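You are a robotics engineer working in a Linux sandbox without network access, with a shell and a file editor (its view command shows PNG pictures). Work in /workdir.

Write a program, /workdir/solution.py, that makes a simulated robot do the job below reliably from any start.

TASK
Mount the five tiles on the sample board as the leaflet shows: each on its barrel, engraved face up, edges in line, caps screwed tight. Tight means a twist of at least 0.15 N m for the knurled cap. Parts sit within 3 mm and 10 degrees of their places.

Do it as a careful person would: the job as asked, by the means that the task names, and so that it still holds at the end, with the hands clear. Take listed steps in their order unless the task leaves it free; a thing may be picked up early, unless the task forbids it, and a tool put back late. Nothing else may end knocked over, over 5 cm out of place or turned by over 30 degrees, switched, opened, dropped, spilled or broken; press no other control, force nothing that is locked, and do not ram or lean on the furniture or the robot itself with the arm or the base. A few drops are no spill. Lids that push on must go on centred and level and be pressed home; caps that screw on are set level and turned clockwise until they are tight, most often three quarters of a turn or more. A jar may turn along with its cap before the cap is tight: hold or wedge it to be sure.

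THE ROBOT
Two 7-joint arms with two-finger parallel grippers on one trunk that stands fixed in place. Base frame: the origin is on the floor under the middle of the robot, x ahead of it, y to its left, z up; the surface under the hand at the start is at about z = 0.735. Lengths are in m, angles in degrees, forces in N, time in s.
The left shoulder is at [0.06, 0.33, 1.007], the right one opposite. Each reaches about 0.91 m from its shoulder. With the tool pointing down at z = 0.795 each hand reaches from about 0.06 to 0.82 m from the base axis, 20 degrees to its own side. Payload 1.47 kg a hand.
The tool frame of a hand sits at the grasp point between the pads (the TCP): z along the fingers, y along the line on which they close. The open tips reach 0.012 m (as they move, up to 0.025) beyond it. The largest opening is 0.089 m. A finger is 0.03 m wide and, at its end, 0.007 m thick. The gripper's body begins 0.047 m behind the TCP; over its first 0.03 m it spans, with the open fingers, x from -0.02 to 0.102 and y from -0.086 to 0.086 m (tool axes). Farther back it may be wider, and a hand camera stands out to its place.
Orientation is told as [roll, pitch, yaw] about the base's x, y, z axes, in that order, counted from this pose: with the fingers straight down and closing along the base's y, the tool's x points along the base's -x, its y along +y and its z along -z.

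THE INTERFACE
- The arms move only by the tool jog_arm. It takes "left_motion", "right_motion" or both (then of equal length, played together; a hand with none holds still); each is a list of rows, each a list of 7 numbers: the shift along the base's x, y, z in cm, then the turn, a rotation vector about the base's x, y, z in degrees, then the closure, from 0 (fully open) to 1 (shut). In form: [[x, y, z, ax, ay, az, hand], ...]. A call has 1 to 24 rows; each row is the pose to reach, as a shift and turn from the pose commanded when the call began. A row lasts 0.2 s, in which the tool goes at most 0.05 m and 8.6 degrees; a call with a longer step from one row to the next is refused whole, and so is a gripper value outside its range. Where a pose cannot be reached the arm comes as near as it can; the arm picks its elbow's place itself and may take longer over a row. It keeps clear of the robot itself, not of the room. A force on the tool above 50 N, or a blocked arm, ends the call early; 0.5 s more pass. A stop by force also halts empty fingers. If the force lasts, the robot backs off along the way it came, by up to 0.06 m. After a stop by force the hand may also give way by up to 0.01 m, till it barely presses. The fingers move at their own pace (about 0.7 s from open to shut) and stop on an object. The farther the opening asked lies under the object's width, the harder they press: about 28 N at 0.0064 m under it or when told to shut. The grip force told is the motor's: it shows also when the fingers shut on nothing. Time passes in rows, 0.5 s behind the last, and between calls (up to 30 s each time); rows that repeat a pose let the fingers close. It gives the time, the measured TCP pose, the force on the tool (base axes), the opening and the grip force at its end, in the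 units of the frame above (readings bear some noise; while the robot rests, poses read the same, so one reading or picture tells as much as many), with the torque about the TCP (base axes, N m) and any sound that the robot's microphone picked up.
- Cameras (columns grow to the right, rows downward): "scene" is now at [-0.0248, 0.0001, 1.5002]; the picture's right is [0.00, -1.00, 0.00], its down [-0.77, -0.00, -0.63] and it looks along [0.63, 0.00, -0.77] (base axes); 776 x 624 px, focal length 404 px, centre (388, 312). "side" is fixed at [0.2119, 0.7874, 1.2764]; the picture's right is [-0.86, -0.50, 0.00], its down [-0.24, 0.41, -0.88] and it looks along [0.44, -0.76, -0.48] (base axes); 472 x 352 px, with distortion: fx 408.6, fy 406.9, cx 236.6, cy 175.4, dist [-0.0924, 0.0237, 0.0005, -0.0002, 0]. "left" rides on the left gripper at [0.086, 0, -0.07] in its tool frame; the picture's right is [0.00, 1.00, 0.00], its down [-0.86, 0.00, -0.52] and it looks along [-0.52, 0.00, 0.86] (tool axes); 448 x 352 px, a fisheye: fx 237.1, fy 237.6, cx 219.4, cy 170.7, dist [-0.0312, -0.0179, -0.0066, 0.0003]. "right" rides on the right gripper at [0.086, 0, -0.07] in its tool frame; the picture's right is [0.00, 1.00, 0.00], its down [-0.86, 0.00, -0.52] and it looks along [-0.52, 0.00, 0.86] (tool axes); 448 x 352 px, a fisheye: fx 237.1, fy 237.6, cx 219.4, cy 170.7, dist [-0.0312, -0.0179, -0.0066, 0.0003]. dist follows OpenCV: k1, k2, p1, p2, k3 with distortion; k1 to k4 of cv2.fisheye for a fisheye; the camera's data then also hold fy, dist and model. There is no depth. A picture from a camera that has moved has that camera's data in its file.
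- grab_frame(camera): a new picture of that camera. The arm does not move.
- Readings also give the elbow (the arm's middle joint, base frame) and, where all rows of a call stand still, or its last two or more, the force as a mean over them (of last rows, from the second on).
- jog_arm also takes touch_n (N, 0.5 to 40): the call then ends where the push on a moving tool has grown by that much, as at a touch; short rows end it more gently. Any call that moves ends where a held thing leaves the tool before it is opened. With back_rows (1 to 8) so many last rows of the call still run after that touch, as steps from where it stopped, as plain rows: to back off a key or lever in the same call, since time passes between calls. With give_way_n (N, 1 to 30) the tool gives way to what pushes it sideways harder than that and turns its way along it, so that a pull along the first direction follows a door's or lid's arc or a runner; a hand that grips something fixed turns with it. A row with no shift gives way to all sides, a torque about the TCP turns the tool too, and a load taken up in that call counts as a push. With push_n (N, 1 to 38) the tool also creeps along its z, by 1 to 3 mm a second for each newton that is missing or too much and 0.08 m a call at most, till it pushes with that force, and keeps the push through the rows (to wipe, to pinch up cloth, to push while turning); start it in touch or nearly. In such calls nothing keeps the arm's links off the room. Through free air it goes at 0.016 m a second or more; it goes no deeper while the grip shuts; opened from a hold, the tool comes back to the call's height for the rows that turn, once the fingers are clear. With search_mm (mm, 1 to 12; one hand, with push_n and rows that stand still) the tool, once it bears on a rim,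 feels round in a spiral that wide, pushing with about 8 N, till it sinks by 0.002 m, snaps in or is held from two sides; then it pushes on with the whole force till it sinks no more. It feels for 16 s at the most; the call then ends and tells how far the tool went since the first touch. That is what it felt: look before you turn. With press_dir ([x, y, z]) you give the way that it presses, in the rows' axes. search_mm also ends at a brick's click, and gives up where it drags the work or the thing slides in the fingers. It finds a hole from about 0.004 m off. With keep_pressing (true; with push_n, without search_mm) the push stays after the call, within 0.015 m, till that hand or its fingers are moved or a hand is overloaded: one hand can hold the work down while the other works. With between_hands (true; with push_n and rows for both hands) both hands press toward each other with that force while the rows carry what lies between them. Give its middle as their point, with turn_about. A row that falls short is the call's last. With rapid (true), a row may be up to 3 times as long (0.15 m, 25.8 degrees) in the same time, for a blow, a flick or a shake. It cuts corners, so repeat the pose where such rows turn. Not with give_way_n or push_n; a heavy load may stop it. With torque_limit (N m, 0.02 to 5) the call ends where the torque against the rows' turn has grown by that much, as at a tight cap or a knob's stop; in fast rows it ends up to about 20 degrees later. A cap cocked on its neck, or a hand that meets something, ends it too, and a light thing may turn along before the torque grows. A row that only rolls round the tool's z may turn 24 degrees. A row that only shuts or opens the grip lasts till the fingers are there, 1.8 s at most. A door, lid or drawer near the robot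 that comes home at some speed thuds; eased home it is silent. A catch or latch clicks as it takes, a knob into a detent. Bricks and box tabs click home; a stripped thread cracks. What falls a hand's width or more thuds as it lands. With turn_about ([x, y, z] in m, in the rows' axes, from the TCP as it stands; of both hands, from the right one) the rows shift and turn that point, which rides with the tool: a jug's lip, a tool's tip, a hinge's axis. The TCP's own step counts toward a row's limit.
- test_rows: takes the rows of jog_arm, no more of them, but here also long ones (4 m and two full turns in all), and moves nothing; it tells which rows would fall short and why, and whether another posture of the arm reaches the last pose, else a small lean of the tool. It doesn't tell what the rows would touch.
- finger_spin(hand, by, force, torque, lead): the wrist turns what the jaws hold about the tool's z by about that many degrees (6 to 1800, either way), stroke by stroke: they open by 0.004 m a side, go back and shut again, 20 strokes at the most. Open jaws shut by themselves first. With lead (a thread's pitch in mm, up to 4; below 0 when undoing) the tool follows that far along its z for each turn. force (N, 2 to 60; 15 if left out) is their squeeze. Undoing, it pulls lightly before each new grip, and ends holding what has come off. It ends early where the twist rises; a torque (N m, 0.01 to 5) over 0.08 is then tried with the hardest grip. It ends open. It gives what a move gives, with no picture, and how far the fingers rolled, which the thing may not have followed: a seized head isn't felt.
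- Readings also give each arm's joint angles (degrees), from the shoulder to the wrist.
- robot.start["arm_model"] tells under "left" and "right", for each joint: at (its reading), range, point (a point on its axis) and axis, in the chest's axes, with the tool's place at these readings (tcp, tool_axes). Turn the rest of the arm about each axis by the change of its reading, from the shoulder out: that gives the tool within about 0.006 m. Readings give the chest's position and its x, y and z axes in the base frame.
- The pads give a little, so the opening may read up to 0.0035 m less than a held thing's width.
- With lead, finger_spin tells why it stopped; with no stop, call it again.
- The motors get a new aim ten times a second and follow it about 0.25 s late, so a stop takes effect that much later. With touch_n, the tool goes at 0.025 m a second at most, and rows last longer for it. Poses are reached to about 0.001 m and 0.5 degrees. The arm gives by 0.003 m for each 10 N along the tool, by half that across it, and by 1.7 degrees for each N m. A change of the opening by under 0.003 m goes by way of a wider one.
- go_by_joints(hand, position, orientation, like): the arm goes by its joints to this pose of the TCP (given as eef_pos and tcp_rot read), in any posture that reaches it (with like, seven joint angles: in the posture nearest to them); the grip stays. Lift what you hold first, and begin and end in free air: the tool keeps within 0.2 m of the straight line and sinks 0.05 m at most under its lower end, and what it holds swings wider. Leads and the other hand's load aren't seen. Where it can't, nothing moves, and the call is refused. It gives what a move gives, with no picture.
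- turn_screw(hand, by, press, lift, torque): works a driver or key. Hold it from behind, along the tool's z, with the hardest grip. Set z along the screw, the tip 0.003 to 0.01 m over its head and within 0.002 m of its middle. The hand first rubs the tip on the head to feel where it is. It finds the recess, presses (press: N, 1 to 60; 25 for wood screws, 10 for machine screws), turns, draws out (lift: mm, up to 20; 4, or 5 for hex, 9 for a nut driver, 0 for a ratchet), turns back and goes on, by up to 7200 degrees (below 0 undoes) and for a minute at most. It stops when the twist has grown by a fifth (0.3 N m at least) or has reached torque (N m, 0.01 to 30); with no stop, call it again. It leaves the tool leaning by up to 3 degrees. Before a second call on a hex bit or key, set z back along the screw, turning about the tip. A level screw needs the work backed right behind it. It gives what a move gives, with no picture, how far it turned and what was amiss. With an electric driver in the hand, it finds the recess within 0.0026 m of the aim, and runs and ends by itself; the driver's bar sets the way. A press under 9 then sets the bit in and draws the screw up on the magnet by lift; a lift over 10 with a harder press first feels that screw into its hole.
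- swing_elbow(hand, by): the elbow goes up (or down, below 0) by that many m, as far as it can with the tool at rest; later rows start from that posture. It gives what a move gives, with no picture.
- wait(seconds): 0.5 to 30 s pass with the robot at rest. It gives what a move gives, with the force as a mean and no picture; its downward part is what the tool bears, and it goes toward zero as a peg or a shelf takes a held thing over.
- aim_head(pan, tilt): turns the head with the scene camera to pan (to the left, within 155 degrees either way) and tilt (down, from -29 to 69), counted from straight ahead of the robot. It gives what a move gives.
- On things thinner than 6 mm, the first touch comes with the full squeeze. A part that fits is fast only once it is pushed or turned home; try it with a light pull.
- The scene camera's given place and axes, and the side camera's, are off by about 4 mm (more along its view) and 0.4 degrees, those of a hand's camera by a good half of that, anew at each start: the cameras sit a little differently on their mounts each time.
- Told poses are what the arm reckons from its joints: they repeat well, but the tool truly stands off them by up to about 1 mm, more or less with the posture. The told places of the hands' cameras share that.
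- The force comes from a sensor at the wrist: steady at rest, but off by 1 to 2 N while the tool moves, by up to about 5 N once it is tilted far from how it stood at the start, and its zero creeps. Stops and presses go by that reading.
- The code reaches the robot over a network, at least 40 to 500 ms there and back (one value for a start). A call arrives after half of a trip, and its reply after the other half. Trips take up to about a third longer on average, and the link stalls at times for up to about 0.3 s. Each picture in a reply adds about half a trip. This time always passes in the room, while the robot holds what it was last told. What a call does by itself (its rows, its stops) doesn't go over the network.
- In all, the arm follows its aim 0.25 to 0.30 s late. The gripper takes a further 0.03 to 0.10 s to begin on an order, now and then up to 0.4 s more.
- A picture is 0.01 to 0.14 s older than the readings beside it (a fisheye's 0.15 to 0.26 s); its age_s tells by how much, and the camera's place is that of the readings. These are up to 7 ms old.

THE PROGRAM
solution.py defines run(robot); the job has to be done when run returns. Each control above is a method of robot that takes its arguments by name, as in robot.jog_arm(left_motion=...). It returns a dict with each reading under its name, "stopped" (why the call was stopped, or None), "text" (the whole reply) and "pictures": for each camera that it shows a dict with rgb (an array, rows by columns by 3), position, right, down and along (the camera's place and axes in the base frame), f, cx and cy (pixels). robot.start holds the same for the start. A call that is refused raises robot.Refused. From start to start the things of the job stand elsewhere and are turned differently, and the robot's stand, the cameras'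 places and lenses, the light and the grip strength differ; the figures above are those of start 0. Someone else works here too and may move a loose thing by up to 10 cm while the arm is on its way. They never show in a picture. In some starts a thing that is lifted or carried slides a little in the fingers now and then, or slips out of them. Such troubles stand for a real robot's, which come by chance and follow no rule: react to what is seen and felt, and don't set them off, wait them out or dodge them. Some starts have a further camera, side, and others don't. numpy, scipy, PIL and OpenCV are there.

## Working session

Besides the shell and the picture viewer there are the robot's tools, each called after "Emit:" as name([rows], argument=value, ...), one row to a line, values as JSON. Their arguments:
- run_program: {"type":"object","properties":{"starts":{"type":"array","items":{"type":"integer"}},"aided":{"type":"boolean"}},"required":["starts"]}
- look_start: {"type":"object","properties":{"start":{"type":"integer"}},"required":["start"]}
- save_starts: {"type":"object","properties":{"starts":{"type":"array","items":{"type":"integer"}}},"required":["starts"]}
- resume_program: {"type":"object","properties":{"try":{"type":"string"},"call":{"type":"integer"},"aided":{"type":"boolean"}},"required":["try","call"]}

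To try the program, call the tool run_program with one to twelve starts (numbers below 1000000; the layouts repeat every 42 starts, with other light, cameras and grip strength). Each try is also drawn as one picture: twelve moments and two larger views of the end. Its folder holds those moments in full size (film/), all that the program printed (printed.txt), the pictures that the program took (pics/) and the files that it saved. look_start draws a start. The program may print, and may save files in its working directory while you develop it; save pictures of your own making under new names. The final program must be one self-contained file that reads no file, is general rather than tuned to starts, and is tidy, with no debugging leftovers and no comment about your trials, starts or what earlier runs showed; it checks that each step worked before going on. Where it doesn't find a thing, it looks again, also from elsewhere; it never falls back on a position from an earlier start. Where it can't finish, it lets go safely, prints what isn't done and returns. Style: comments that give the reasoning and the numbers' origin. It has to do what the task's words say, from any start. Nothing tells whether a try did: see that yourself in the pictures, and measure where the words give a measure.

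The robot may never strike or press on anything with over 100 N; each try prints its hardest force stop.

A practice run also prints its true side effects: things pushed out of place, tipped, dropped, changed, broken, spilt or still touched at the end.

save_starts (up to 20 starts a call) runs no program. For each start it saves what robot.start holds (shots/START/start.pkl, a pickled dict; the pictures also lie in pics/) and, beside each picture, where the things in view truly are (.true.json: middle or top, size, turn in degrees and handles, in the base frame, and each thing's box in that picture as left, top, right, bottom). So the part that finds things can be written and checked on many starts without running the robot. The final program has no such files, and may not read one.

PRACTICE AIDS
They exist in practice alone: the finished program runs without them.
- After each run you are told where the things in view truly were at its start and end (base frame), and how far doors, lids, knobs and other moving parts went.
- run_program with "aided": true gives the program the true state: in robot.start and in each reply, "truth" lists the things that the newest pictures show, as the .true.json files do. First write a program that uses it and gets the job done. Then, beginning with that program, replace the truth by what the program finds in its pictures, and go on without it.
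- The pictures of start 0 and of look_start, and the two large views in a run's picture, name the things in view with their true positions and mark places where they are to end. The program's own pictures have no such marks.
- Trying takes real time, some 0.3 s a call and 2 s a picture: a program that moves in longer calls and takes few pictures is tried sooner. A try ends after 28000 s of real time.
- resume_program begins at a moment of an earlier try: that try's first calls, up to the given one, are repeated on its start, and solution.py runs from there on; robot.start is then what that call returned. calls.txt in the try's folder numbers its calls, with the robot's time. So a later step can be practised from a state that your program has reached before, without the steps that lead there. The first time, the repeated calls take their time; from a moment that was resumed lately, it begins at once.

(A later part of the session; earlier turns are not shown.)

```bash
cd /workdir && cat src/d_arm.py
```

```text
# ======== The arm ========

SHOULDER = {"left": np.array([0.06, 0.33, 1.007]), "right": np.array([0.06, -0.33, 1.007])}
WIDEST = 0.0887
# Heights of the TCP. In travel, a held tall barrel hangs 15 mm below it and passes 2 cm over the highest cap. From
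# a little higher, a hand camera sees enough of the board's outline to aim by.
TRAVEL = 0.836
AIM = 0.865
# The hand points straight down where it can, and leans only as much as it needs to reach far places.
LEANS = range(0, 46, 3)
# The leans at which a round part (False) or a tile (True) is gripped and set down in order to tip it over. A round
# part falls flat from within 16 degrees of upright; a tile has to pass the vertical to land on its other face.
TIPPING = {False: (-12, 62), True: (-22, 80)}


class Setback(Exception):
    """A step went wrong in a way that calls for looking again and another attempt."""


class NoRoom(Setback):
    """No spot on the table suits a part and the hand that holds it."""


class Slip(Setback):
    """A part has left the fingers somewhere between two points."""

    def __init__(self, kind, start, end):
        super().__init__(f"the {label(kind)} has slipped out of the fingers")
        self.kind, self.path = kind, np.linspace(start[:2], end[:2], 3)


def label(kind):
    return f"{kind} tile" if kind in TILES else kind or "part"


def tool_axes(heading, lean):
    """Heading is the way the camera side points; a lean lifts that side and points the fingers outward."""
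    return Rotation.from_euler("yz", [-lean, heading], degrees=True).as_matrix() @ np.diag([1.0, -1.0, -1.0])


def tip_length(width):
    """How far the fingertips reach beyond the TCP: they swing on 55 mm links, from 12 mm open to 25 mm nearly shut."""
    return np.sqrt(0.055 ** 2 - (width / 2 - 0.0089) ** 2) - 0.030


def grip_offset(kind, heading, lean):
    """From the middle of a part's underside to the TCP that holds it.

    The lowest corner of the fingertips, which are 30 mm wide, stays 2 mm above that underside. A leaning hand holds
    the part up to 8 mm off the middle of its pads, toward the low corner, where they still reach down its flank.
    """
    along = -0.008 * min(max(lean / 15, -lean / 10), 1) if lean >= 0 or kind not in TILES else 0.006
    sine = np.sin(np.radians(lean))
    height = 0.002 + 0.015 * abs(sine) + along * sine
    return height * UP - tool_axes(heading, lean) @ (along, 0, tip_length(WIDTH[kind]))


def hand_points(width):
    """Corners of the fingers, the gripper's body, the camera and the wrist's housing, in the tool frame."""
    tip, half = tip_length(width), width / 2
    rows = [(x, half + out, tip - up) for x in (-0.015, 0, 0.015)
            for out, up in ((0, 0), (0.007, 0), (0.012, 0.015), (0.022, 0.04))]
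    rows += [(x, half + 0.042, -0.047) for x in (-0.02, 0.02)]
    rows += [(0.105, 0.025, -0.047), (0.115, 0.025, -0.09), (0.05, 0.06, -0.11)]
    rows += [(x, y, z) for x, y in ((-0.06, 0.012), (-0.05, 0.035), (-0.05, 0.05))
             for z in np.arange(-0.09, -0.26, -0.02)]
    return np.array([(x, side * y, z) for x, y, z in rows for side in (-1, 1)])


class Arm:
    """One arm with its hand and camera.

    The hand's attitude is told by heading and lean. Its swing is the heading counted from the bearing, the way from
    the shoulder to the hand; the last joint's range allows swings of about 140 degrees either way.
    """

    def __init__(self, robot, side):
        self.robot, self.side, self.shoulder = robot, side, SHOULDER[side]
        self.reply = robot.start
        self.closure = 0.0
        self.camera_fix = np.zeros(6)
        self.parked = False
        # The part in the fingers, the middle of its underside in the tool frame, and the opening and lean at the grip.
        self.held = self.offset = self.gripped = self.grip_lean = None
        self.aim = self.position        # rows count from the commanded position, which is not told

    def read(self, name):
        return np.array(self.reply[f"{self.side}_{name}"], float)

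    @property
    def position(self):
        return self.read("eef_pos")

    @property
    def axes(self):
        return Rotation.from_euler("xyz", self.read("tcp_rot"), degrees=True).as_matrix() @ tool_axes(180, 0)

    @property
    def heading(self):
        return np.degrees(np.arctan2(self.axes[0, 1], -self.axes[1, 1]))

    @property
    def lean(self):
        return np.degrees(np.arcsin(self.axes[2, 0]))

    @property
    def width(self):
        return float(self.read("gripper_width"))

    def bearing(self, point):
        return azimuth(point[:2] - self.shoulder[:2])

    def reaches(self, position, heading, lean):
        """By the arm's model, the wrist is 0.247 m behind the TCP and 0.076 m beside the tool's axis.

        At 0.64 m from the shoulder to the wrist, the elbow still has a little bend left.
        """
        z = tool_axes(heading, lean)[:, 2]
        wrist = position - 0.247 * z - self.shoulder
        along = wrist @ z
        return np.hypot(norm(wrist - along * z) - 0.076, along) <= 0.640

    def can_grip(self, kind, xy, heading, lean):
        """Whether the arm reaches a part at this spot, from the table up to the travel height."""
        offset = grip_offset(kind, heading, lean)
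        return all(self.reaches(np.r_[xy + offset[:2], z], heading, lean) for z in (TABLE + offset[2], TRAVEL + 0.005))

    def gets_at(self, part):
        """Whether the arm reaches a part with some lean."""
        return any(self.can_grip(part.kind, part.xy, self.bearing(part.xy), lean) for lean in LEANS)

    def jog(self, rows, **options):
        """Plays rows of a shift in m and a turn in degrees; returns why the call was stopped, if it was."""
        start, self.aim = self.position, self.aim + rows[-1][:3]
        rows = [[*(100 * np.array(row[:3], float)).tolist(), *map(float, row[3:]), self.closure] for row in rows]
        self.reply = self.robot.jog_arm(**{f"{self.side}_motion": rows}, **options)
        self.parked = False
        # After a stop or a move that the robot has steered, the command is where the tool is. Otherwise it is the sum
        # of the rows, drawn a little toward the reading while the tool is free, so that errors do not add up.
        lag = self.position - self.aim
        if self.reply["stopped"] or "out of reach" in self.reply["text"] or {"push_n", "turn_about"} & set(options):
            self.aim = self.position
        elif norm(self.read("wrist_force")) < 2 and norm(lag) < 0.002:
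            self.aim = self.aim + 0.2 * lag
        note(self, 'jog', len(rows), options)  #DBG
        # The pads give by 3.5 mm at the most; fingers that have closed farther have lost their part.
        if self.held and self.width < self.gripped - 0.005:
            part, self.held = self.held, None
            raise Slip(part.kind, start, self.position)
        return self.reply["stopped"]

    def way(self, position, heading=None, lean=None, step=0.045):
        """The positions and axes, one per row, on the straight way to a pose.

        Rows stay a tenth under their limits of 0.05 m and 8.6 degrees. The hand turns by way of a swing of 0, be
        that the longer way round, as the last joint cannot pass its stop.
        """
        heading0, lean0 = self.heading, self.lean
        heading, lean = heading0 if heading is None else heading, lean0 if lean is None else lean
        bearing0, bearing = self.bearing(self.aim), self.bearing(position)
        turn = wrap(heading - bearing) - wrap(heading0 - bearing0) + bearing - bearing0
        count = int(max(norm(position - self.aim) / step, np.hypot(turn, lean - lean0) / 7.8)) + 1
        return [(self.aim + t * (position - self.aim), tool_axes(heading0 + t * turn, lean0 + t * (lean - lean0)))
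                for t in np.arange(1, count + 1) / count]

    def glide(self, position, heading=None, lean=None, step=0.045, rest=0, **options):
        """Goes straight toward a pose and rests there for so many rows; returns why it was stopped, if it was."""
        poses = self.way(position, heading, lean, step)
        poses += poses[-1:] * rest
        for first in range(0, len(poses), 22):
            rows = [[*(place - self.aim), *Rotation.from_matrix(axes @ self.axes.T).as_rotvec(degrees=True)]
                    for place, axes in poses[first:first + 22]]
            if self.jog(rows, **options):
                break
        return self.reply["stopped"]

    def go(self, position, heading=None, lean=None, rest=0):
        """A move through free air, which has to arrive. The arm's own error is about 1 mm, and 2.5 mm are allowed."""
        for _ in range(3):
            stopped = self.glide(position, heading, lean, rest=rest)
            if not stopped and norm(self.position - position) > 0.0025:
                stopped = self.jog([np.zeros(6)] * 3)       # the arm may only be late
            if stopped:
                raise Setback(f"the {self.side} arm was stopped: {stopped}")
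            if norm(self.position - position) <= 0.0025:
                return
            self.aim = self.position
        raise Setback(f"the {self.side} arm fell short")

    def rise(self):
        if self.position[2] < TRAVEL - 0.003:
            self.go(np.r_[self.aim[:2], TRAVEL])

    def touch_down(self, position, force, step=0.005):
        """A slow move that ends at a touch; returns whether there was one.

        The force is off by up to 2 N in motion, so no touch is asked for under 2.5 N.
        """
        return bool(self.glide(position, step=step, touch_n=force))

    def set_opening(self, width):
        """The opening for the moves that follow."""
        self.closure = float(np.clip(1 - width / WIDEST, 0, 1))

    def grip(self, width):
        self.set_opening(width)
        self.jog([np.zeros(6)])

    def take(self, part, width):
        """Shuts the fingers on a part that is this wide between them, and checks that they have stopped on it."""
        self.grip(0)
        if not width - 0.004 < self.width < width + 0.003:
            raise Setback(f"the fingers did not close on the {label(part.kind)}")
        self.held, self.gripped, self.grip_lean = part, self.width, round(self.lean)
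        # The fingers have drawn the part to the middle between them; along the pads it is where it was seen.
        self.offset = (at_height(part.xy, part.foot) - self.position) @ self.axes * (1, 0, 1)

    def let_go(self):
        """Opens by 6 mm a side: clear of the part, and short of its neighbours."""
        self.held = None
        self.grip(min(self.width + 0.012, WIDEST))

    def park(self):
        """Takes the arm to its own side, out of the other's way and out of the head camera's sight of the work.

        The hand first rises well clear, since a move by the joints may sink by 5 cm on its way; if that move is
        refused, it tries from higher up. The posture asked for has the elbow up and the last joint near mid-range.
        """
        if self.parked:
            return
        sign = np.sign(self.shoulder[1])
        if self.position[2] < TRAVEL - 0.003:
            self.glide(np.r_[self.aim[:2], TRAVEL])
        if self.lean > LEANS.stop:
            self.glide(self.aim, lean=0)
        for height in (0.93, 0.98, 1.03, 1.08):
            back = np.clip(norm(self.aim[:2] - self.shoulder[:2]) - 0.45, 0, 0.08)
            self.glide(np.r_[self.aim[:2] - back * direction(self.bearing(self.aim)), max(self.aim[2], height)])
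            if self.position[2] > 0.9:
                try:
                    self.reply = self.robot.go_by_joints(
                        hand=self.side, position=[0.25, 0.52 * sign, 1.0], orientation=[0, 0, -90 * sign],
                        like=[-45, -35, 0, 140, 0, 75, 45])
                except self.robot.Refused:
                    dbg('PARK REFUSED', self.position, self.read('joint angles'))  #DBG
                    continue
                note(self, 'park')  #DBG
                self.aim, self.parked = self.position, not self.reply["stopped"]
                if self.parked:
                    return
        raise Setback(f"the {self.side} arm finds no way to its resting place")

    def view(self):
        """A picture from the hand's camera, without the fingers and what they hold."""
        view = View(self.robot.grab_frame(camera=self.side)["pictures"][self.side], self.camera_fix)
        half, tip = self.width / 2, tip_length(self.width)
        for side in (-1, 1):
            corners = [(x, side * (half + out), z) for x in (-0.017, 0.017)
                       for out, z in ((0, tip + 0.002), (0.013, tip + 0.002), (0, -0.05), (0.04, -0.05))]
            view.hide(self.position + np.array(corners) @ self.axes.T)
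        if self.held:
            *xy, foot = self.position + self.axes @ self.offset
            view.hide(Part(self.held.kind, xy, self.heading, foot).hull())
        return view
```

```bash
cd /workdir && cat src/c_stray.py src/b_prism.py; cat dev/x3.py
```

```text
RANDOM = np.random.default_rng(0)


def first_guesses(kind, centre, studs, count=30000):
    """Random poses of a dropped part round a spot, with the height of what it rests on in place of its middle's.

    It may rest on the table, the board or a front or back tile, and be flat, on its side or propped on something.
    A tile that leans steeply is hard to hit by chance, so it gets guesses of its own, facing away from given studs.
    """
    floors = (TABLE, TABLE, BOARD_TOP, BOARD_TOP, BOARD_TOP + 0.022, BOARD_TOP + 0.036)
    tilts = (0, 0, 12, 22, 40, 65, 90) if kind in TILES else (0, 40, 90, 90)
    poses = np.c_[centre + RANDOM.uniform(-0.09, 0.09, (count, 2)), RANDOM.choice(floors, count),
                  RANDOM.uniform(0, 360, count), RANDOM.choice(tilts, count), RANDOM.uniform(0, 60, count)]
    studs = [stud for stud in studs if norm(stud - centre) < 0.11]
    if kind not in TILES or not studs:
        return poses
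    leaning = poses.copy()
    away = direction(poses[:, 3] + RANDOM.normal(0, 25, count)) * RANDOM.uniform(0.006, 0.03, (count, 1))
    leaning[:, :3] = at_height(RANDOM.choice(studs, count) + away, RANDOM.choice(floors[1:4], count))
    leaning[:, 4] = RANDOM.uniform(30, 85, count)
    return np.r_[poses, leaning]


def find_stray(views, kind, poses, allowed, bears, lenient):
    """A dropped part in whatever attitude it came to rest, or None.

    The best of the guessed poses breed new ones, with a scatter that shrinks from 4 mm to 0.4 mm. `allowed` tells
    at which places a part counts, and `bears` where there is a surface to lie on.
    """
    prism = Prism(kind)
    poses[:, 2] += prism.depth(poses)
    for spread in (4, 3, 3, 2, 2, 1.5, 1.5, 1, 1, 0.7, 0.5, 0.4):
        underside = poses[:, 2] - prism.depth(poses)
        borne = np.where(poses[:, 4] % 90 == 0, bears(poses[:, :2], underside), underside > TABLE - 0.003)
        poses = poses[borne & allowed(poses[:, :3])]
        if not len(poses):
            return None
        # Chance matches come more easily to a pose that is free to tilt, and most easily to a tile on its edge, whose
        # thin outline fits any straight line. The handicaps make up for that.
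        propped = poses[:, 4] % 90 != 0
        on_edge = (poses[:, 4] > 45) & (kind in TILES)
        scores = prism.score(views, poses, 2.0 if spread >= 2 else 1.0) - 0.06 * propped - 0.12 * on_edge
        order = np.argsort(-scores)
        # The best pose of each cell breeds, so that one lucky guess does not crowd out the others.
        cells = np.round(poses[order][:, [0, 1, 2, 4]] / (0.004, 0.004, 0.004, 30))
        best = order[np.sort(np.unique(cells, axis=0, return_index=True)[1])]
        score, pose = scores[best[0]], poses[best[0]]
        parents = best[(RANDOM.random(2000) ** 2 * min(len(best), 50 * spread)).astype(int)]
        noise = RANDOM.normal(size=(2000, 6)) * spread * RANDOM.random((2000, 1)) * (0.001, 0.001, 0.001, 8, 3, 2)
        noise[:, 4] *= propped[parents]
        noise[:, 5] -= noise[:, 3]      # a new azimuth of the axis is not to spin a nearly flat part
        poses = np.r_[poses[best[:100]], poses[parents] + noise]
    dbg('  stray', kind, 'score', score, pose[:3], pose[3:])  #DBG
    # A part in the open scores from 0.5, a cap with its dull edges a little less, and chance mostly under 0.35. One
    # that lies against something scores in between; it is taken only when all else has failed.
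    if score < (0.38 if lenient else 0.42 if kind == "cap" else 0.46):
        return None
    # The foot tells how deep the fingertips go: 1 cm under the middle is enough, and keeps them off what lies below.
    axes = prism.axes(pose)
    foot = pose[2] - min(prism.depth(pose), 0.009) - 0.001
    return Part(kind, pose[:2], azimuth(axes[:, 0 if kind in TILES else 2]), max(foot, TABLE), axes[:, 2])


class Prism:
    """A part as a wire frame with 24 corners round it, that can be laid into views in any attitude.

    A pose is a row of six: the part's middle, the azimuth and tilt of its axis, and its turn about that axis.
    """

    def __init__(self, kind):
        # Of a cap it is the knurled body, 11.6 mm high, that shows edges.
        self.half = 0.0058 if kind == "cap" else HEIGHT[kind] / 2
        angles = np.arange(0, 360, 15.0)
        rim = direction(angles) * WIDTH[kind] / 2
        if kind in TILES:
            rim /= np.cos(np.radians(angles % 60 - 30))[:, None]
        self.corners = np.array([at_height(rim, z) for z in (self.half, 0, -self.half)])
        side = turned(np.roll(rim, -1, 0) - rim, -90)
        self.normals = at_height(side / norm(side)[:, None], 0)

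    @staticmethod
    def axes(poses):
        return Rotation.from_euler("ZYZ", poses[..., 3:], degrees=True).as_matrix()

    def depth(self, poses):
        """How far the part reaches below its middle."""
        return -np.min(self.axes(poses)[..., 2, :] @ self.corners.reshape(-1, 3).T, -1)

    def score(self, views, poses, blur=1.0):
        """For each pose, the mean edge strength along the lines that the views would show of it.

        A line between a face that is seen and one that is not belongs to the silhouette and counts in full; one
        between two seen faces of the same colour is fainter and counts 0.4. A masked line earns 0.25, about what
        the best chance match does, so that it speaks neither for a pose nor against it.
        """
        if len(poses) > 10000:      # OpenCV's remap takes fewer than 32767 rows
            return np.concatenate([self.score(views, half, blur) for half in np.array_split(poses, 2)])
        axes, scores = self.axes(poses), []
        points = poses[:, None, :3] + self.corners.reshape(-1, 3) @ axes.transpose(0, 2, 1)
        for view in views:
            eye = np.einsum("ni,nij->nj", view.place - poses[:, :3], axes)
            side = eye @ self.normals.T > np.sum(self.normals * self.corners[1], 1)
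            rims = [(side ^ face) + 0.4 * (side & face) for face in (eye[:, 2:] > self.half, eye[:, 2:] < -self.half)]
            flanks = side ^ np.roll(side, 1, 1)
            top, waist, bottom = view.project(points).astype(np.float32).reshape(-1, 3, 24, 2).swapaxes(0, 1)
            start = np.hstack([top, bottom, top, bottom])
            end = np.hstack([np.roll(top, -1, 1), np.roll(bottom, -1, 1), waist, waist])
            (du, dv), (u, v) = np.moveaxis(end - start, -1, 0), np.moveaxis(end + start, -1, 0) / 2
            length = np.hypot(du, dv) + 1e-6
            weight = np.hstack([*rims, flanks, flanks]) * length
            cos, sin, usable = np.moveaxis(cv2.remap(view.edges(blur), u, v, cv2.INTER_LINEAR), -1, 0)
            along = (cos * (dv * dv - du * du) - 2 * sin * du * dv) / length ** 2
            scores.append(np.sum(weight * (along + 0.25 * (1 - usable)), 1) / weight.sum(1))
        return np.mean(scores, 0)
"""re-run examine offline on recorded views"""
from ds import *
import lib
from lib import *
log=[]; lib.dbg=lambda *a: log.append(a)
lib.rec=lambda *a,**k:None
class Fake:
    def __init__(s,views): s.views=list(views); s.camera_fix=None
    def bearing(s,xy): return 0.
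    def reaches(s,*a): return bool(s.views)
    def set_opening(s,w): pass
    def view(s): return s.views.pop(0)
CA=np.array([[0,1,0],[-0.857,0,-0.515],[-0.515,0,0.857]]).T
def mk(f,fix):
    v=View(load(f),fix); axes=v.told_axes@CA.T; pos=v.told_place-axes@(0.086,0,-0.07); half,tip=WIDEST/2,tip_length(WIDEST)
    for side in (-1,1):
        v.hide(pos+np.array([(x,side*(half+o),z) for x in (-0.017,0.017) for o,z in ((0,tip+0.002),(0.013,tip+0.002),(0,-0.05),(0.04,-0.05))])@axes.T)
    return v
SV={}
def examine(r):
    P=pics(r['run'])
    class R: start=pickle.load(open('/workdir/shots/0/start.pkl','rb'))
    job=Job(R()); b=job.bench; b.board=r['board']; b.mounted=r['mounted']
    if r['run'] not in SV:
        sv=Survey(View(load([p for p in P if p.endswith('scene.png')][0]))); sv.map_room(b.board); SV[r['run']]=sv
    b.survey=SV[r['run']]; b.leaflet_gap=lambda p:np.ones(p.shape[:-1])
    arm=Fake([mk(P[r['pic']-k],r['fix']) for k in range(r['n'])][::-1]); job.nearest_arm=lambda xy:arm; job.travel=lambda *a:None
    log.clear(); s=job.examine(r["kind"],r["centre"],0,1)
    return s,[l for l in log if 'stray' in l[0]]
if __name__=='__main__':
  for r in records(sys.argv[1],('examine',)):
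    if (r['kind'] in TILES)!=(sys.argv[2]=='tile'): continue
    if len(sys.argv)>3 and not float(sys.argv[3])<r['t']<float(sys.argv[4]): continue
    s,l=examine(r); name={'cap':'knurled cap'}.get(r['kind'],r['kind']+' tile' if r['kind'] in TILES else r['kind'])
    T=[(t['centre'],t['tilt']) for t in r['all'] if t['name']==name and abs(np.array(t['centre'][:2])-r['centre']).max()<0.1 and not any(norm(np.array(t['centre'])-np.r_[placed(STUDS[st],r['board']),seat_height(k,st)+HEIGHT[k]/2])<0.007 for k,st in r['mounted'])]
    print(r['run'][4:],round(r['t']),r['kind'],*['%.2f %s %.0f'%(x[3],np.round(x[4],3),x[5][1]) for x in l],T,flush=True)
```

```bash
cd /workdir && cat src/c_see.py | sed -n 90,284p; sed -n 250,276p src/g_job.py
```

```text
        usual = np.median(tint[middle], 0)
        for _ in range(2):
            alike = plan.usable & (norm(tint - usual) < 0.13) & (plan.rgb.min(-1) < 235)
            self.bare = self.largest(ndi.binary_opening(alike, iterations=2))
            weight = self.bare.astype(np.float32)[..., None]
            usual = cv2.blur(tint * weight, (61, 61)) / (cv2.blur(weight, (61, 61))[..., None] + 1e-6)
        self.warmer, self.greener = np.moveaxis(tint - np.where(usual == 0, np.median(tint[middle], 0), usual), -1, 0)
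        table = np.zeros(self.bare.shape, np.uint8)
        cv2.fillConvexPoly(table, cv2.convexHull(cv2.findNonZero(self.bare.astype(np.uint8))), 1)
        self.table = table > 0

    @staticmethod
    def largest(mask):
        labels, count = ndi.label(mask)
        return labels == 1 + np.argmax(np.bincount(labels.ravel(), minlength=2)[1:])

    def at(self, image, xy):
        """The values of one of the survey's maps at points."""
        column, row = np.moveaxis((np.asarray(xy) - self.plan.xy[0, 0]) / self.plan.step, -1, 0)
        return ndi.map_coordinates(image, [np.atleast_1d(row), np.atleast_1d(column)], order=0,
                                   mode="nearest").reshape(np.shape(row))

    def find_board(self):
        """The pose of the best match of the board's outline that has bare table round it and none within."""
        plan = Plan(self.view, (0.62, 0.1), (0.42, 0.6), 0.003, BOARD_TOP, blur=1.3)
        score, yaw = plan.match(BOARD_OUTLINE, range(0, 180, 3))
        points, normals = BOARD_OUTLINE
        for i in plan.peaks(score, 0.45, 0.03):
            pose = np.r_[plan.xy[i], yaw[i]]
            inside, outside = (self.at(self.bare, placed(points + d * normals, pose)).mean() for d in (-0.02, 0.025))
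            if inside < 0.1 and outside > 0.6:
                pose = Fit([self.view], BOARD_OUTLINE, pose, BOARD_TOP, (0.008, 0.004), (0.01, 0.01, 3), True).pose
                return pose + (0, 0, 180 * (lettering_in_front(self.view, pose) < 0))
        return None

    def signed_distance(self, mask):
        """For each spot, how far it lies within a mask; below 0 outside."""
        return (ndi.distance_transform_edt(mask) - ndi.distance_transform_edt(~mask)) * self.plan.step

    def map_room(self, board):
        """Finds the leaflet's foot and the distance of every spot to the other big things and the table's edge."""
        # A big thing covers a disc of 9 cm, which no part does: a tile is 6.2 cm over its corners. Growing it again by
        # 14 mm gives it back its corners, but also takes in the near half of a part that touches it.
        off_board = board_distance(self.plan.xy, board) > 0.03
        covered = ndi.binary_fill_holes(self.table & ~self.bare & off_board).astype(np.uint8)
        big = cv2.morphologyEx(covered, cv2.MORPH_OPEN, cv2.getStructuringElement(cv2.MORPH_ELLIPSE, (45, 45)))
        big = (cv2.dilate(big, np.ones((15, 15), np.uint8)) & covered) > 0
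        # The leaflet stands upright and hides more table than anything else; a green thing beside it is not part of
        # it. Of its outline, only the foot is at the table's height. That is the straight line through the most of
        # its nearest points, among the lines through two of them that lie 100 rows, or half its width, apart.
        paper = self.largest(ndi.binary_opening(big & (self.greener < 0.08), iterations=5))
        rows = np.flatnonzero(paper.any(1))
        if len(rows) <= 100:
            raise Setback("the leaflet is not to be seen")
        front = self.plan.xy[rows, paper[rows].argmax(1)]
        x, y = front[max((abs((front - a) @ direction(azimuth(b - a) + 90)) < 0.004
                          for a, b in zip(front, front[100:])), key=np.sum)].T
        line, middle = np.polyfit(y, x, 1), (y[0] + y[-1]) / 2
        self.leaflet = np.r_[np.polyval(line, middle), middle, -np.degrees(np.arctan(line[0]))]
        self.leaflet_half = max((y[-1] - y[0]) / 2, 0.21)       # it is 0.42 m wide
        self.to_clutter = self.signed_distance(~big | (self.leaflet_gap(at_height(self.plan.xy, TABLE)) < 0.03))
        self.to_edge = self.signed_distance(self.table)

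    def leaflet_gap(self, points):
        """How far points are in front of the leaflet, which leans back by 0.4 of its height, or beside it."""
        behind, beside = np.moveaxis(turned(points[..., :2] - self.leaflet[:2], -self.leaflet[2]), -1, 0)
        return np.maximum(0.4 * (points[..., 2] - TABLE) - behind, abs(beside) - self.leaflet_half - 0.01)

    def gaps(self, points):
        """How far points are from the leaflet and the other big things, which lie flat and count as 3 cm high."""
        clutter = np.maximum(self.at(self.to_clutter, points[..., :2]), points[..., 2] - TABLE - 0.03)
        return np.minimum(self.leaflet_gap(points), clutter)

    def open_table(self, xy, margin):
        """Whether spots are on the table and off the big things. A part at the edge makes that seem nearer."""
        return (self.gaps(at_height(xy, TABLE)) > margin) & (self.at(self.to_edge, xy) > -0.025)

    def find_parts(self, board):
        """The tiles, by outline and colour, and the round parts, which are too small here to be told apart."""
        plan, parts = self.plan, []

        def in_the_open(xy, margin):
            return self.open_table(xy, margin) and board_distance(xy, board) > margin

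        score, yaw = plan.match(TILE_OUTLINE, range(0, 60, 10))
        for i in plan.peaks(score, 0.5, 0.02):
            colour = in_the_open(plan.xy[i], 0.015) and tile_colour(tile_shades(self.view, plan.xy[i]))
            if colour and all(p.kind != colour and norm(p.xy - plan.xy[i]) > 0.045 for p in parts):
                parts.append(Part(colour, plan.xy[i], yaw[i]))
        # Metal shows as a spot under 4 cm across that is warmer than the blue table. The spot's middle is some
        # 12 mm above the table, so the part stands that much of the line of sight nearer to the camera.
        spots = self.warmer - ndi.grey_opening(self.warmer, size=21)
        for i in plan.peaks(cv2.GaussianBlur(spots, (0, 0), 2), 0.08, 0.012):
            xy = plan.xy[i] + (self.view.place[:2] - plan.xy[i]) * 0.012 / (self.view.place[2] - TABLE)
            alone = max(self.at(self.bare, plan.xy[i] + circle_outline(r)[0]).mean() for r in (0.02, 0.026)) > 0.5
            if alone and self.to_edge[i] > 0.015 and in_the_open(plan.xy[i], 0.006) and all(
                    norm(p.xy - plan.xy[i]) > p.radius + 0.004 and norm(p.xy - xy) > 0.02 for p in parts):
                parts.append(Part(None, xy))
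        return parts


def engraving(view, pose, z):
    """How strongly a tile's face varies across the hexagons round its middle (lines), and along them (marks)."""
    rings = np.arange(0.35, 0.9, 0.02)[:, None, None] * TILE_OUTLINE[0]
    bright = shades(view.sample(at_height(placed(rings, pose), z))[0])[..., 0]
    fine = bright - cv2.GaussianBlur(bright, (0, 0), 1.5, sigmaY=4)
    lines = np.median(fine, 1, keepdims=True)
    return lines.std(), np.median([sector.std() for sector in np.array_split(fine - lines, 6, 1)])


def identify_tile(views, xy, yaw):
    """The tile that lies flat at about this pose, with the side that it has up; None if there is no such tile."""
    z, seen = TABLE + 0.008, tile_shades(views[-1], xy)
    # Glare on the table can make it nearly as pale as the white tile, which then is still the warmer.
    colour = tile_colour(seen) or (seen[1] > 0.1 and "white")
    if not colour:
        return None
    fit = Fit(views, TILE_OUTLINE, [*xy, yaw], z, (0.003, 0.002, 0.0012), (0.005, 0.005, 5, 0.0003, 0.001))
    # The limits lie midway between the faces: marks are up to 0.05 on a plain dark one and from 0.10 on an engraved
    # one; the faint lines of the white tile are up to 0.003 on its plain face and from 0.011 on the other.
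    lines, marks = engraving(views[-1], fit.pose, z + fit.raised)
    pale = colour in ("white", "beige")
    engraved = marks > 0.075 or (pale and lines > 0.007)
    dbg('  tile', colour, fit.pose, 'agree', fit.agree, fit.seen, 'raised', fit.raised * 1e3, 'lines', lines, 'marks', marks)  #DBG
    if fit.agree < (0.6 if engraved else 0.8):
        return None
    if engraved and pale:
        # Bright light bleaches the beige tile, so its bolder pattern has a vote beside warmth and greenness.
        colour = "beige" if np.sum([marks > 0.06, seen[1] > 0.55, seen[2] > 0.03]) >= 2 else "white"
    return Part(colour, fit.pose[:2], fit.pose[2], axis=UP if engraved else -UP)


def identify_round(views, xy):
    """The barrel or cap that stands near a spot; None if none does.

    `xy` is where the last view puts the part's top if that is 14 mm high; the other views tell the true height.
    """
    eye, standing, lying = views[-1].place, {}, 0
    shifts = np.mgrid[-3:3.1:0.75, -3:3.1:0.75, -1.5:1.6:1.5, :1, :1, :1].reshape(6, -1).T * 0.001
    attitudes = np.mgrid[-6:6.1:1.5, -6:6.1:1.5, :1, :180:15, 90:91, :1].reshape(6, -1).T * (0.001, 0.001, 0, 1, 1, 0)
    for kind in RIM:
        prism, z = Prism(kind), TABLE + HEIGHT[kind]
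        top = eye[:2] + (xy - eye[:2]) * (eye[2] - z) / (eye[2] - TABLE - 0.014)
        poses = np.r_[top, z - prism.half, 0, 0, 0] + shifts
        scores = prism.score(views, poses)
        standing[kind] = scores.max(), poses[scores.argmax(), :2]
        lying = max(lying, prism.score(views, np.r_[xy, TABLE + WIDTH[kind] / 2, 0, 0, 0] + attitudes).max())
    kind = max(standing, key=lambda k: standing[k][0])
    score, xy = standing[kind]
    fit = Fit(views, circle_outline(RIM[kind]), [*xy, 0], TABLE + HEIGHT[kind], (0.0015, 0.001),
              (0.005, 0.005, 0, 0.001, 0.001))
    xy, z = fit.pose[:2], fit.z + fit.raised
    # A cap and a short barrel are much of a size. But a cap's top is even, while a bore is dark: its brightness
    # differs from the rim's by a factor of two or more, which is 0.7 as a logarithm.
    spokes = np.arange(0.0005, 0.0056, 0.0005)[:, None, None] * direction(np.arange(0, 360, 15))
    rough = max((np.ptp(shades(rgb)[..., 0].mean(1)) for rgb, usable in
                 (view.sample(at_height(xy + spokes, z)) for view in views) if usable.all()), default=None)
    dbg('  round', xy, kind, np.array([s[0] for s in standing.values()]), 'lying', lying, 'r', (RIM[kind] + fit.grown) * 1e3, 'raised', fit.raised * 1e3, 'rough', rough)  #DBG
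    # Standing has to explain the edges better than lying does. A narrow lead is enough only with a very even top.
    if score < max(lying + 0.04, 0.35) or rough is None:
        return None
    plain = score > max(lying + 0.1, 0.5)
    if kind != "tall barrel" and rough < (0.6 if plain else 0.15):
        return Part("cap", xy)
    if not plain:
        return None
    if kind == "tall barrel":
        return Part(kind, xy)
    # With a bore in sight, a rim nearer to a cap's than to a barrel's belongs to a cap that stands on its head.
    return Part("short barrel", xy) if RIM[kind] + fit.grown > 0.0113 else Part("cap", xy, axis=-UP)


def parts_in_views(views, centre, half):
    """The parts that stand on the table round a point; they are sought in the last view and tested in all."""
    view, parts = views[-1], []

    def candidates(plan, score, apart):
        """Spots with an edge along more than half of the outline, outside the parts found so far."""
        for i in plan.peaks(score, 0.55, apart):
            if abs(plan.xy[i] - centre).max() <= half and all(p.distance(plan.xy[i]) > 0.006 for p in parts if p):
                yield i

    plan = Plan(view, centre, half + 0.035, 0.001, TABLE + 0.008)
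    score, yaw = plan.match(TILE_OUTLINE, range(0, 60, 5))
    for i in candidates(plan, score, 0.03):
        parts.append(identify_tile(views, plan.xy[i], yaw[i]))
    # In a plan at the height of caps and short barrels, the nearer top of a tall barrel shows with a radius of 13 mm.
    z = TABLE + 0.014
    plan = Plan(view, centre, half + 0.035, 0.001, z)
    score = np.max([plan.match(circle_outline(r))[0] for r in (0.0105, 0.0119, 0.013)], 0)
    for i in candidates(plan, score, 0.006):
        # Metal is warmer than the table round it; a round shadow or spot of glare is not.
        if contrast(view, plan.xy[i], (0.006, 0.007, 0.008, 0.009), (0.016, 0.018, 0.020), z, 0.75)[1] > 0.1:
            parts.append(identify_round(views, plan.xy[i]))
    return [p for p in parts if p]
        """
        bench, goal = self.bench, self.bench.stud(stud)
        searches = self.searches(kind)

        def in_reach(xy):
            """With 1 cm and half the angle between a tile's flats to spare."""
            return any(arm.can_grip(kind, xy + 0.01 * direction(arm.bearing(xy)), arm.bearing(xy) + 32, lean)
                       for arm in takers)

        for _ in range(150):        # more rounds than there are parts and searches
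            options = []
            for part in bench.loose:
                if part.kind == kind or (kind not in TILES and part.kind not in TILES and not part.sure):
                    gaps = {arm: bench.best_grip(arm, part, [lean])[0] for arm in takers}
                    direct = [arm for arm, gap in gaps.items() if gap is not None and gap > 0.002]
                    arm = min(direct, key=lambda a: a.parked) if direct else self.nearest_arm(part.xy)
                    # In order of weight: the kind is known, no second grip, no change of arms, a short way.
                    cost = 3 * (part.kind != kind) + (not direct) + 0.3 * arm.parked + norm(part.xy - goal)
                    options.append((cost, part, arm, bool(direct)))
            if not options:
                if not next(searches, False):
                    break
                continue
            _, part, arm, direct = min(options, key=lambda option: option[0])
            if part.kind != kind:
                self.inspect(arm, part)
                continue
```

```bash
cd /workdir && cat src/f_screw.py; W=170 sh dev/ev.sh 027_start257 940 1400 | head -80
```

```text
# ======== Screwing ========

TIGHT = 0.15        # from the task
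PITCH = 0.001       # of the studs' thread
RUN_DOWN = 1450     # four turns take a cap from the start of the thread down onto its tile


class Screwing:
    """Turns one cap on its stud, stroke by stroke; `turned` counts the degrees clockwise since it was set on.

    The strokes go round the stud's axis, which also serves a hand that has to lean. The studs are fast in the board,
    and the board's weight holds it against the twist.
    """

    def __init__(self, bench, stud):
        self.bench, self.stud = bench, stud
        self.turned, self.tight = 0.0, False
        self.arm = self.lean = self.axis = self.low = self.high = None

    def begin(self, arm, lean):
        """Finds the range of swings that the hand has; it either holds the cap or hovers over it."""
        self.arm, self.lean = arm, lean
        self.axis = (arm.position + arm.axes @ arm.offset)[:2] if arm.held else self.bench.stud(self.stud)
        arm.held = None
        bearing = arm.bearing(self.axis)
        self.low = self.high = self.swing
        while self.low > -136 and self.bench.hand_fits(arm, "cap", self.stud, bearing + self.low - 5, lean):
            self.low -= 5
        while self.high < 136 and self.bench.hand_fits(arm, "cap", self.stud, bearing + self.high + 5, lean):
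            self.high += 5

    @property
    def swing(self):
        return wrap(self.arm.heading - self.arm.bearing(self.axis))

    def roll(self, swing, pitch=0.0, **options):
        """Turns the hand about the stud, to a swing, and follows the thread; returns whether it was stopped."""
        while abs(swing - self.swing) > 2:
            step = 8 if self.lean else 23       # a row may turn by 8.6 degrees, or by 24 about the tool's own axis
            angle = np.clip(swing - self.swing, -24 * step, 24 * step)
            count = int(np.ceil(abs(angle) / step))
            if self.lean:
                options["turn_about"] = [*(self.axis - self.arm.position[:2]).tolist(), 0.0]
            if self.arm.jog([[0, 0, a / 360 * pitch, 0, 0, a] for a in np.linspace(0, angle, count + 1)[1:]],
                            **options):
                return True
            if count < 24:
                break
        return False

    def grip_place(self):
        """The TCP for the cap at its present height. The fingertips stay 3.5 mm above the tile, lest they turn it."""
        rise = max((RUN_DOWN - self.turned) / 360 * PITCH, 0.0015)
        underside = at_height(self.axis, seat_height("cap", self.stud) + rise)
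        return underside + grip_offset("cap", self.arm.heading, self.lean)

    def regrip(self, swing):
        """Takes hold anew at a swing; returns the moment that the sensor tells with the fingers open."""
        arm = self.arm
        if arm.closure == 1:
            arm.let_go()
        # The hand wanders by a millimetre or two as it rolls, so it turns back raised, well clear of the tile.
        arm.go(self.grip_place() + 0.009 * UP, lean=self.lean)
        if self.roll(swing):
            raise Setback("the hand was stopped while turning back")
        arm.go(self.grip_place(), lean=self.lean)
        zero = arm.read("moment")[2]
        arm.grip(0)
        if abs(arm.width - WIDTH["cap"]) > 0.003:
            self.bench.mounted.remove(("cap", self.stud))
            raise Slip("cap", self.axis, self.axis)
        return zero

    def turn(self, angle, pitch=PITCH, **options):
        """Turns the cap by an angle, clockwise above 0; returns whether a stop ended that."""
        start, end = (self.high, self.low) if angle > 0 else (self.low, self.high)
        goal = self.turned + angle
        while abs(goal - self.turned) > 15:
            if self.arm.closure < 1 or abs(self.swing - end) < 30:
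                self.regrip(start)
            before = self.swing
            stopped = self.roll(np.clip(before - (goal - self.turned), self.low, self.high), pitch, **options)
            self.turned += before - self.swing
            dbg('turn', self.stud, round(self.turned), self.arm.read('wrist_force'), self.low, self.high, stopped)  #DBG
            if stopped:
                return True
            if abs(before - self.swing) < 5:
                raise Setback("the hand does not turn")
        return False

    def twist(self):
        """The greatest clockwise twist that the cap bears before the pads slip over its corners.

        The cap has twelve corners, so steps of 3 degrees through 36 pass one. Each is read at rest, where the sensor
        is steady, and the moment is taken about the stud's axis.
        """
        zero, most = self.regrip(self.high), 0.0
        for _ in range(12):
            self.roll(self.swing - 3)
            (dx, dy), (fx, fy, _) = self.arm.position[:2] - self.axis, self.arm.read("wrist_force")
            most = max(most, self.arm.read("moment")[2] - zero + dx * fy - dy * fx)
            if most >= TIGHT + 0.05:
                break
        dbg('TWIST', self.stud, round(self.turned), most)  #DBG
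        return most

    def tighten(self):
        """Runs the cap down, draws it tight and measures that it is."""
        # A cap runs freely till it meets its tile. One that is stiff well before that is cocked and has to come off.
        while self.turn(RUN_DOWN + 540 - self.turned, torque_limit=0.1) and self.turned < RUN_DOWN - 250:
            if self.twist() > 0.1:
                self.take_off()
                raise Setback("the cap has jammed on its way down")
            self.turned += 36
        dbg('DOWN', self.stud, round(self.turned))  #DBG
        # The pads slip at 0.16 to 0.3 N m, by the grip's strength, so they cannot strip the thread. Each corner that
        # they pass draws the cap a little tighter; two turns of that are repeated if the margin is under a third.
        twists = []
        while len(twists) < 2 and max(twists, default=0) < TIGHT + 0.05:
            self.turn(700, pitch=0)
            self.turned = RUN_DOWN
            twists.append(self.twist())
        if max(twists) < 0.05:
            self.take_off()
            raise Setback("the cap does not take its thread")
        if max(twists) < TIGHT:
            raise Setback("the cap does not get tight")
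        self.tight = True

    def loosen(self):
        """Half a turn back frees the tile."""
        self.tight = False
        self.turn(-200)

    def take_off(self):
        """Unscrews the cap and ends holding it. A light pull tells whether it is free."""
        arm = self.arm
        self.tight = False
        for _ in range(4):
            self.turn(-self.turned - 540)
            self.turned = 0.0
            if not arm.touch_down(arm.position + 0.008 * UP, 3, step=0.002):
                break
        else:
            raise Setback("the cap does not come off")
        self.bench.mounted.remove(("cap", self.stud))
        arm.take(Part("cap", self.axis, foot=tip_height(self.stud) + 0.005), WIDTH["cap"])
956.5 SETBACK the cap has slipped out of the fingers
Giving up: no cap is to be found
Not done: cap for the teal tile
```

```bash
cd /workdir && sed -n 1,221p src/a_base.py | sed -n 1,120p; cat dev/ds.py; ls runs | tr '\n' ' '
```

```text
"""Mounts the five tiles on the sample board, as the leaflet shows.

The leaflet's order: short barrels on the three front studs, tall barrels on the two back ones, the front tiles
(white, beige, black), the back tiles (red, teal), then a cap on every stud. Each tile has its engraved face up and
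two of its corners on a line along the board.

The head camera tells roughly where things are. It is off by several millimetres, too much for a bore that has to
go over a stud, so each part and each stud is measured again with the camera of the hand that deals with it, just
before it does. That also shows what somebody has moved meanwhile. Every step is checked: a grip by the opening of
the fingers, a seat by its depth and in a picture, a cap by the twist that it bears. A part that slips away is
sought, stood up again and mounted anew.

Lengths are in m, angles in degrees, forces in N and twists in N m; places are in the base frame. The sections:
the kit, pictures, finding things, the arm, the bench, screwing, the job.
"""
import copy

import cv2
import numpy as np
from scipy import ndimage as ndi
from scipy.optimize import least_squares
from scipy.spatial.transform import Rotation

# ======== The kit ========
# Sizes are measured on the parts. Only the table's height is a place, and it comes from the robot's description.

TABLE = 0.735
BOARD_TOP = TABLE + 0.014
BOARD_HALF = np.array([0.170, 0.068])

# The studs from the board's middle, each named after the tile that the leaflet puts on it. Seen from the lettered
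# front margin, x runs to the right and y away. The zigzag is that of hexagons with parallel edges: 72 mm from each
# stud to the next, at 30 degrees to the board's length.
STUDS = {"white": (-0.1247, -0.009), "beige": (0.0, -0.009), "black": (0.1247, -0.009),
         "red": (-0.06235, 0.027), "teal": (0.06235, 0.027)}
TILES = tuple(STUDS)

# A tile's kind is its colour, and its width is that across the flats. The kind None is a small round part that has
# not been seen from near yet; it counts as large as the largest.
HEIGHT = {"short barrel": 0.014, "tall barrel": 0.028, "cap": 0.014, None: 0.028, **dict.fromkeys(TILES, 0.008)}
WIDTH = {"short barrel": 0.024, "tall barrel": 0.024, "cap": 0.022, None: 0.024, **dict.fromkeys(TILES, 0.054)}
UP = np.array([0.0, 0.0, 1.0])


def wrap(angle, period=360.0):
    """The angle of least size that is the same up to whole periods."""
    return (angle + period / 2) % period - period / 2


def direction(angle):
    a = np.radians(angle)
    return np.stack([np.cos(a), np.sin(a)], -1)


def azimuth(vector):
    return np.degrees(np.arctan2(vector[1], vector[0]))


def turned(points, angle):
    c, s = direction(angle)
    return np.asarray(points, float) @ np.array([[c, s], [-s, c]])


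def placed(points, pose):
    """Points of a thing's own frame in the base frame; pose is x, y, yaw."""
    return turned(points, pose[2]) + np.asarray(pose[:2])


def at_height(xy, z):
    xy = np.asarray(xy, float)
    return np.concatenate([xy, np.broadcast_to(z, xy.shape[:-1])[..., None]], -1)


def norm(v):
    return np.linalg.norm(v, axis=-1)


def polygon_outline(sides, step):
    """Points and outward normals along sides given as (normal angle, distance, half length)."""
    points, normals = [], []
    for angle, distance, half in sides:
        for t in np.linspace(-half, half, int(2 * half / step) + 1):
            points.append(turned([distance, t], angle))
            normals.append(direction(angle))
    return np.array(points), np.array(normals)


def circle_outline(radius):
    normals = direction(np.arange(0, 360, 7.5))
    return radius * normals, normals


# The sides stop short of the corners, where an edge has no clear direction.
BOARD_OUTLINE = polygon_outline([(0, 0.170, 0.054), (180, 0.170, 0.054),
                                 (90, 0.068, 0.156), (270, 0.068, 0.156)], 0.004)
TILE_OUTLINE = polygon_outline([(a, 0.027, 0.013) for a in range(30, 360, 60)], 0.002)


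# ======== Pictures ========
# There is no depth, but every thing rests on a known surface and has a known height. So things are found by laying
# their outlines onto the edges in a picture, which also holds up better than colour does under changing light.

class View:
    """A picture with its camera, and a mask of the pixels that show the bench."""

    def __init__(self, picture, fix=np.zeros(6)):
        self.rgb = np.asarray(picture["rgb"], np.float32)
        # The told axes are rounded; the nearest rotation makes them square again.
        u, _, vt = np.linalg.svd(np.column_stack([picture[k] for k in ("right", "down", "along")]))
        self.told_axes, self.told_place = u @ vt, np.array(picture["position"], float)
        self.focal = np.array([picture["f"], picture.get("fy", picture["f"])])
        self.centre = np.array([picture["cx"], picture["cy"]])
        self.fisheye = picture["dist"] if picture.get("model") == "fisheye" else None
        self.usable = np.zeros(self.rgb.shape[:2], np.float32)
        self.usable[3:-3, 3:-3] = 1
        if self.fisheye is not None:
            # A hand camera has its own gripper in the lowest rows, and its image circle ends about 220 px out.
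            rows, columns = np.indices(self.usable.shape)
            self.usable[(rows > 295) | (np.hypot(columns - self.centre[0], rows - self.centre[1]) > 220)] = 0
        self.crests = {}
import pickle,glob,sys,json,cv2,numpy as np
sys.path.insert(0,'/workdir/dev'); sys.path.insert(0,'/workdir')
from data import sheet
from pic import pics
def load(f):
    d=json.load(open(f[:-4]+'.json')); d['rgb']=cv2.imread(f)[...,::-1].copy(); return d
def records(pattern,tags):
    for f in sorted(glob.glob(f'/workdir/runs/{pattern}/rec.pkl')):
        run=f.split('/')[-2]; R=pickle.load(open(f,'rb')); P=pics(run); T={r['pic']:r['truth'] for r in R if r['tag']=='pic'}
        for r in R:
            if r['tag'] in tags: yield dict(r,run=run,file=P[r['pic']],all=T[r['pic']])
def strays():
    G={}
    for r in records('019_start*',('stray',)): G.setdefault((r['run'],r['n']),[]).append(r)
    return list(G.values())
002_start1 004_start0 005_start0 006_start0 007_start0 008_start0 009_start0 010_start0 011_start1 011_start3 011_start4 011_start9 012_start47 012_start48 012_start50 012_start54 012_start57 012_start59 012_start61 012_start63 012_start67 012_start69 012_start70 012_start73 013_start0 013_start1 014_start0 015_start3 015_start47 015_start48 015_start54 015_start61 015_start63 016_start101 016_start106 016_start109 016_start112 016_start115 016_start86 016_start88 016_start89 016_start92 016_start93 016_start94 016_start97 017_start92 018_start112 019_start126 019_start128 019_start129 019_start131 019_start132 019_start133 019_start137 019_start138 019_start140 019_start141 019_start142 019_start143 020_start0 021_start128 021_start86 022_start101 022_start106 022_start112 022_start129 022_start131 022_start133 022_start137 022_start86 022_start88 022_start92 022_start93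 022_start94 023_start106 023_start126 023_start128 023_start129 023_start131 023_start132 023_start133 023_start137 023_start138 023_start140 023_start141 023_start93 024_start186 024_start188 024_start191 024_start192 024_start194 024_start197 024_start198 024_start200 024_start201 024_start202 024_start203 024_start204 025_start171 025_start180 025_start184 025_start186 025_start188 025_start191 025_start201 025_start203 025_start204 025_start205 025_start206 025_start207 026_start222 026_start223 026_start224 026_start225 026_start226 026_start227 026_start229 026_start231 026_start232 026_start235 026_start237 026_start238 027_start252 027_start253 027_start254 027_start255 027_start256 027_start257 027_start258 027_start259 027_start260 027_start261 027_start262 027_start263 
```

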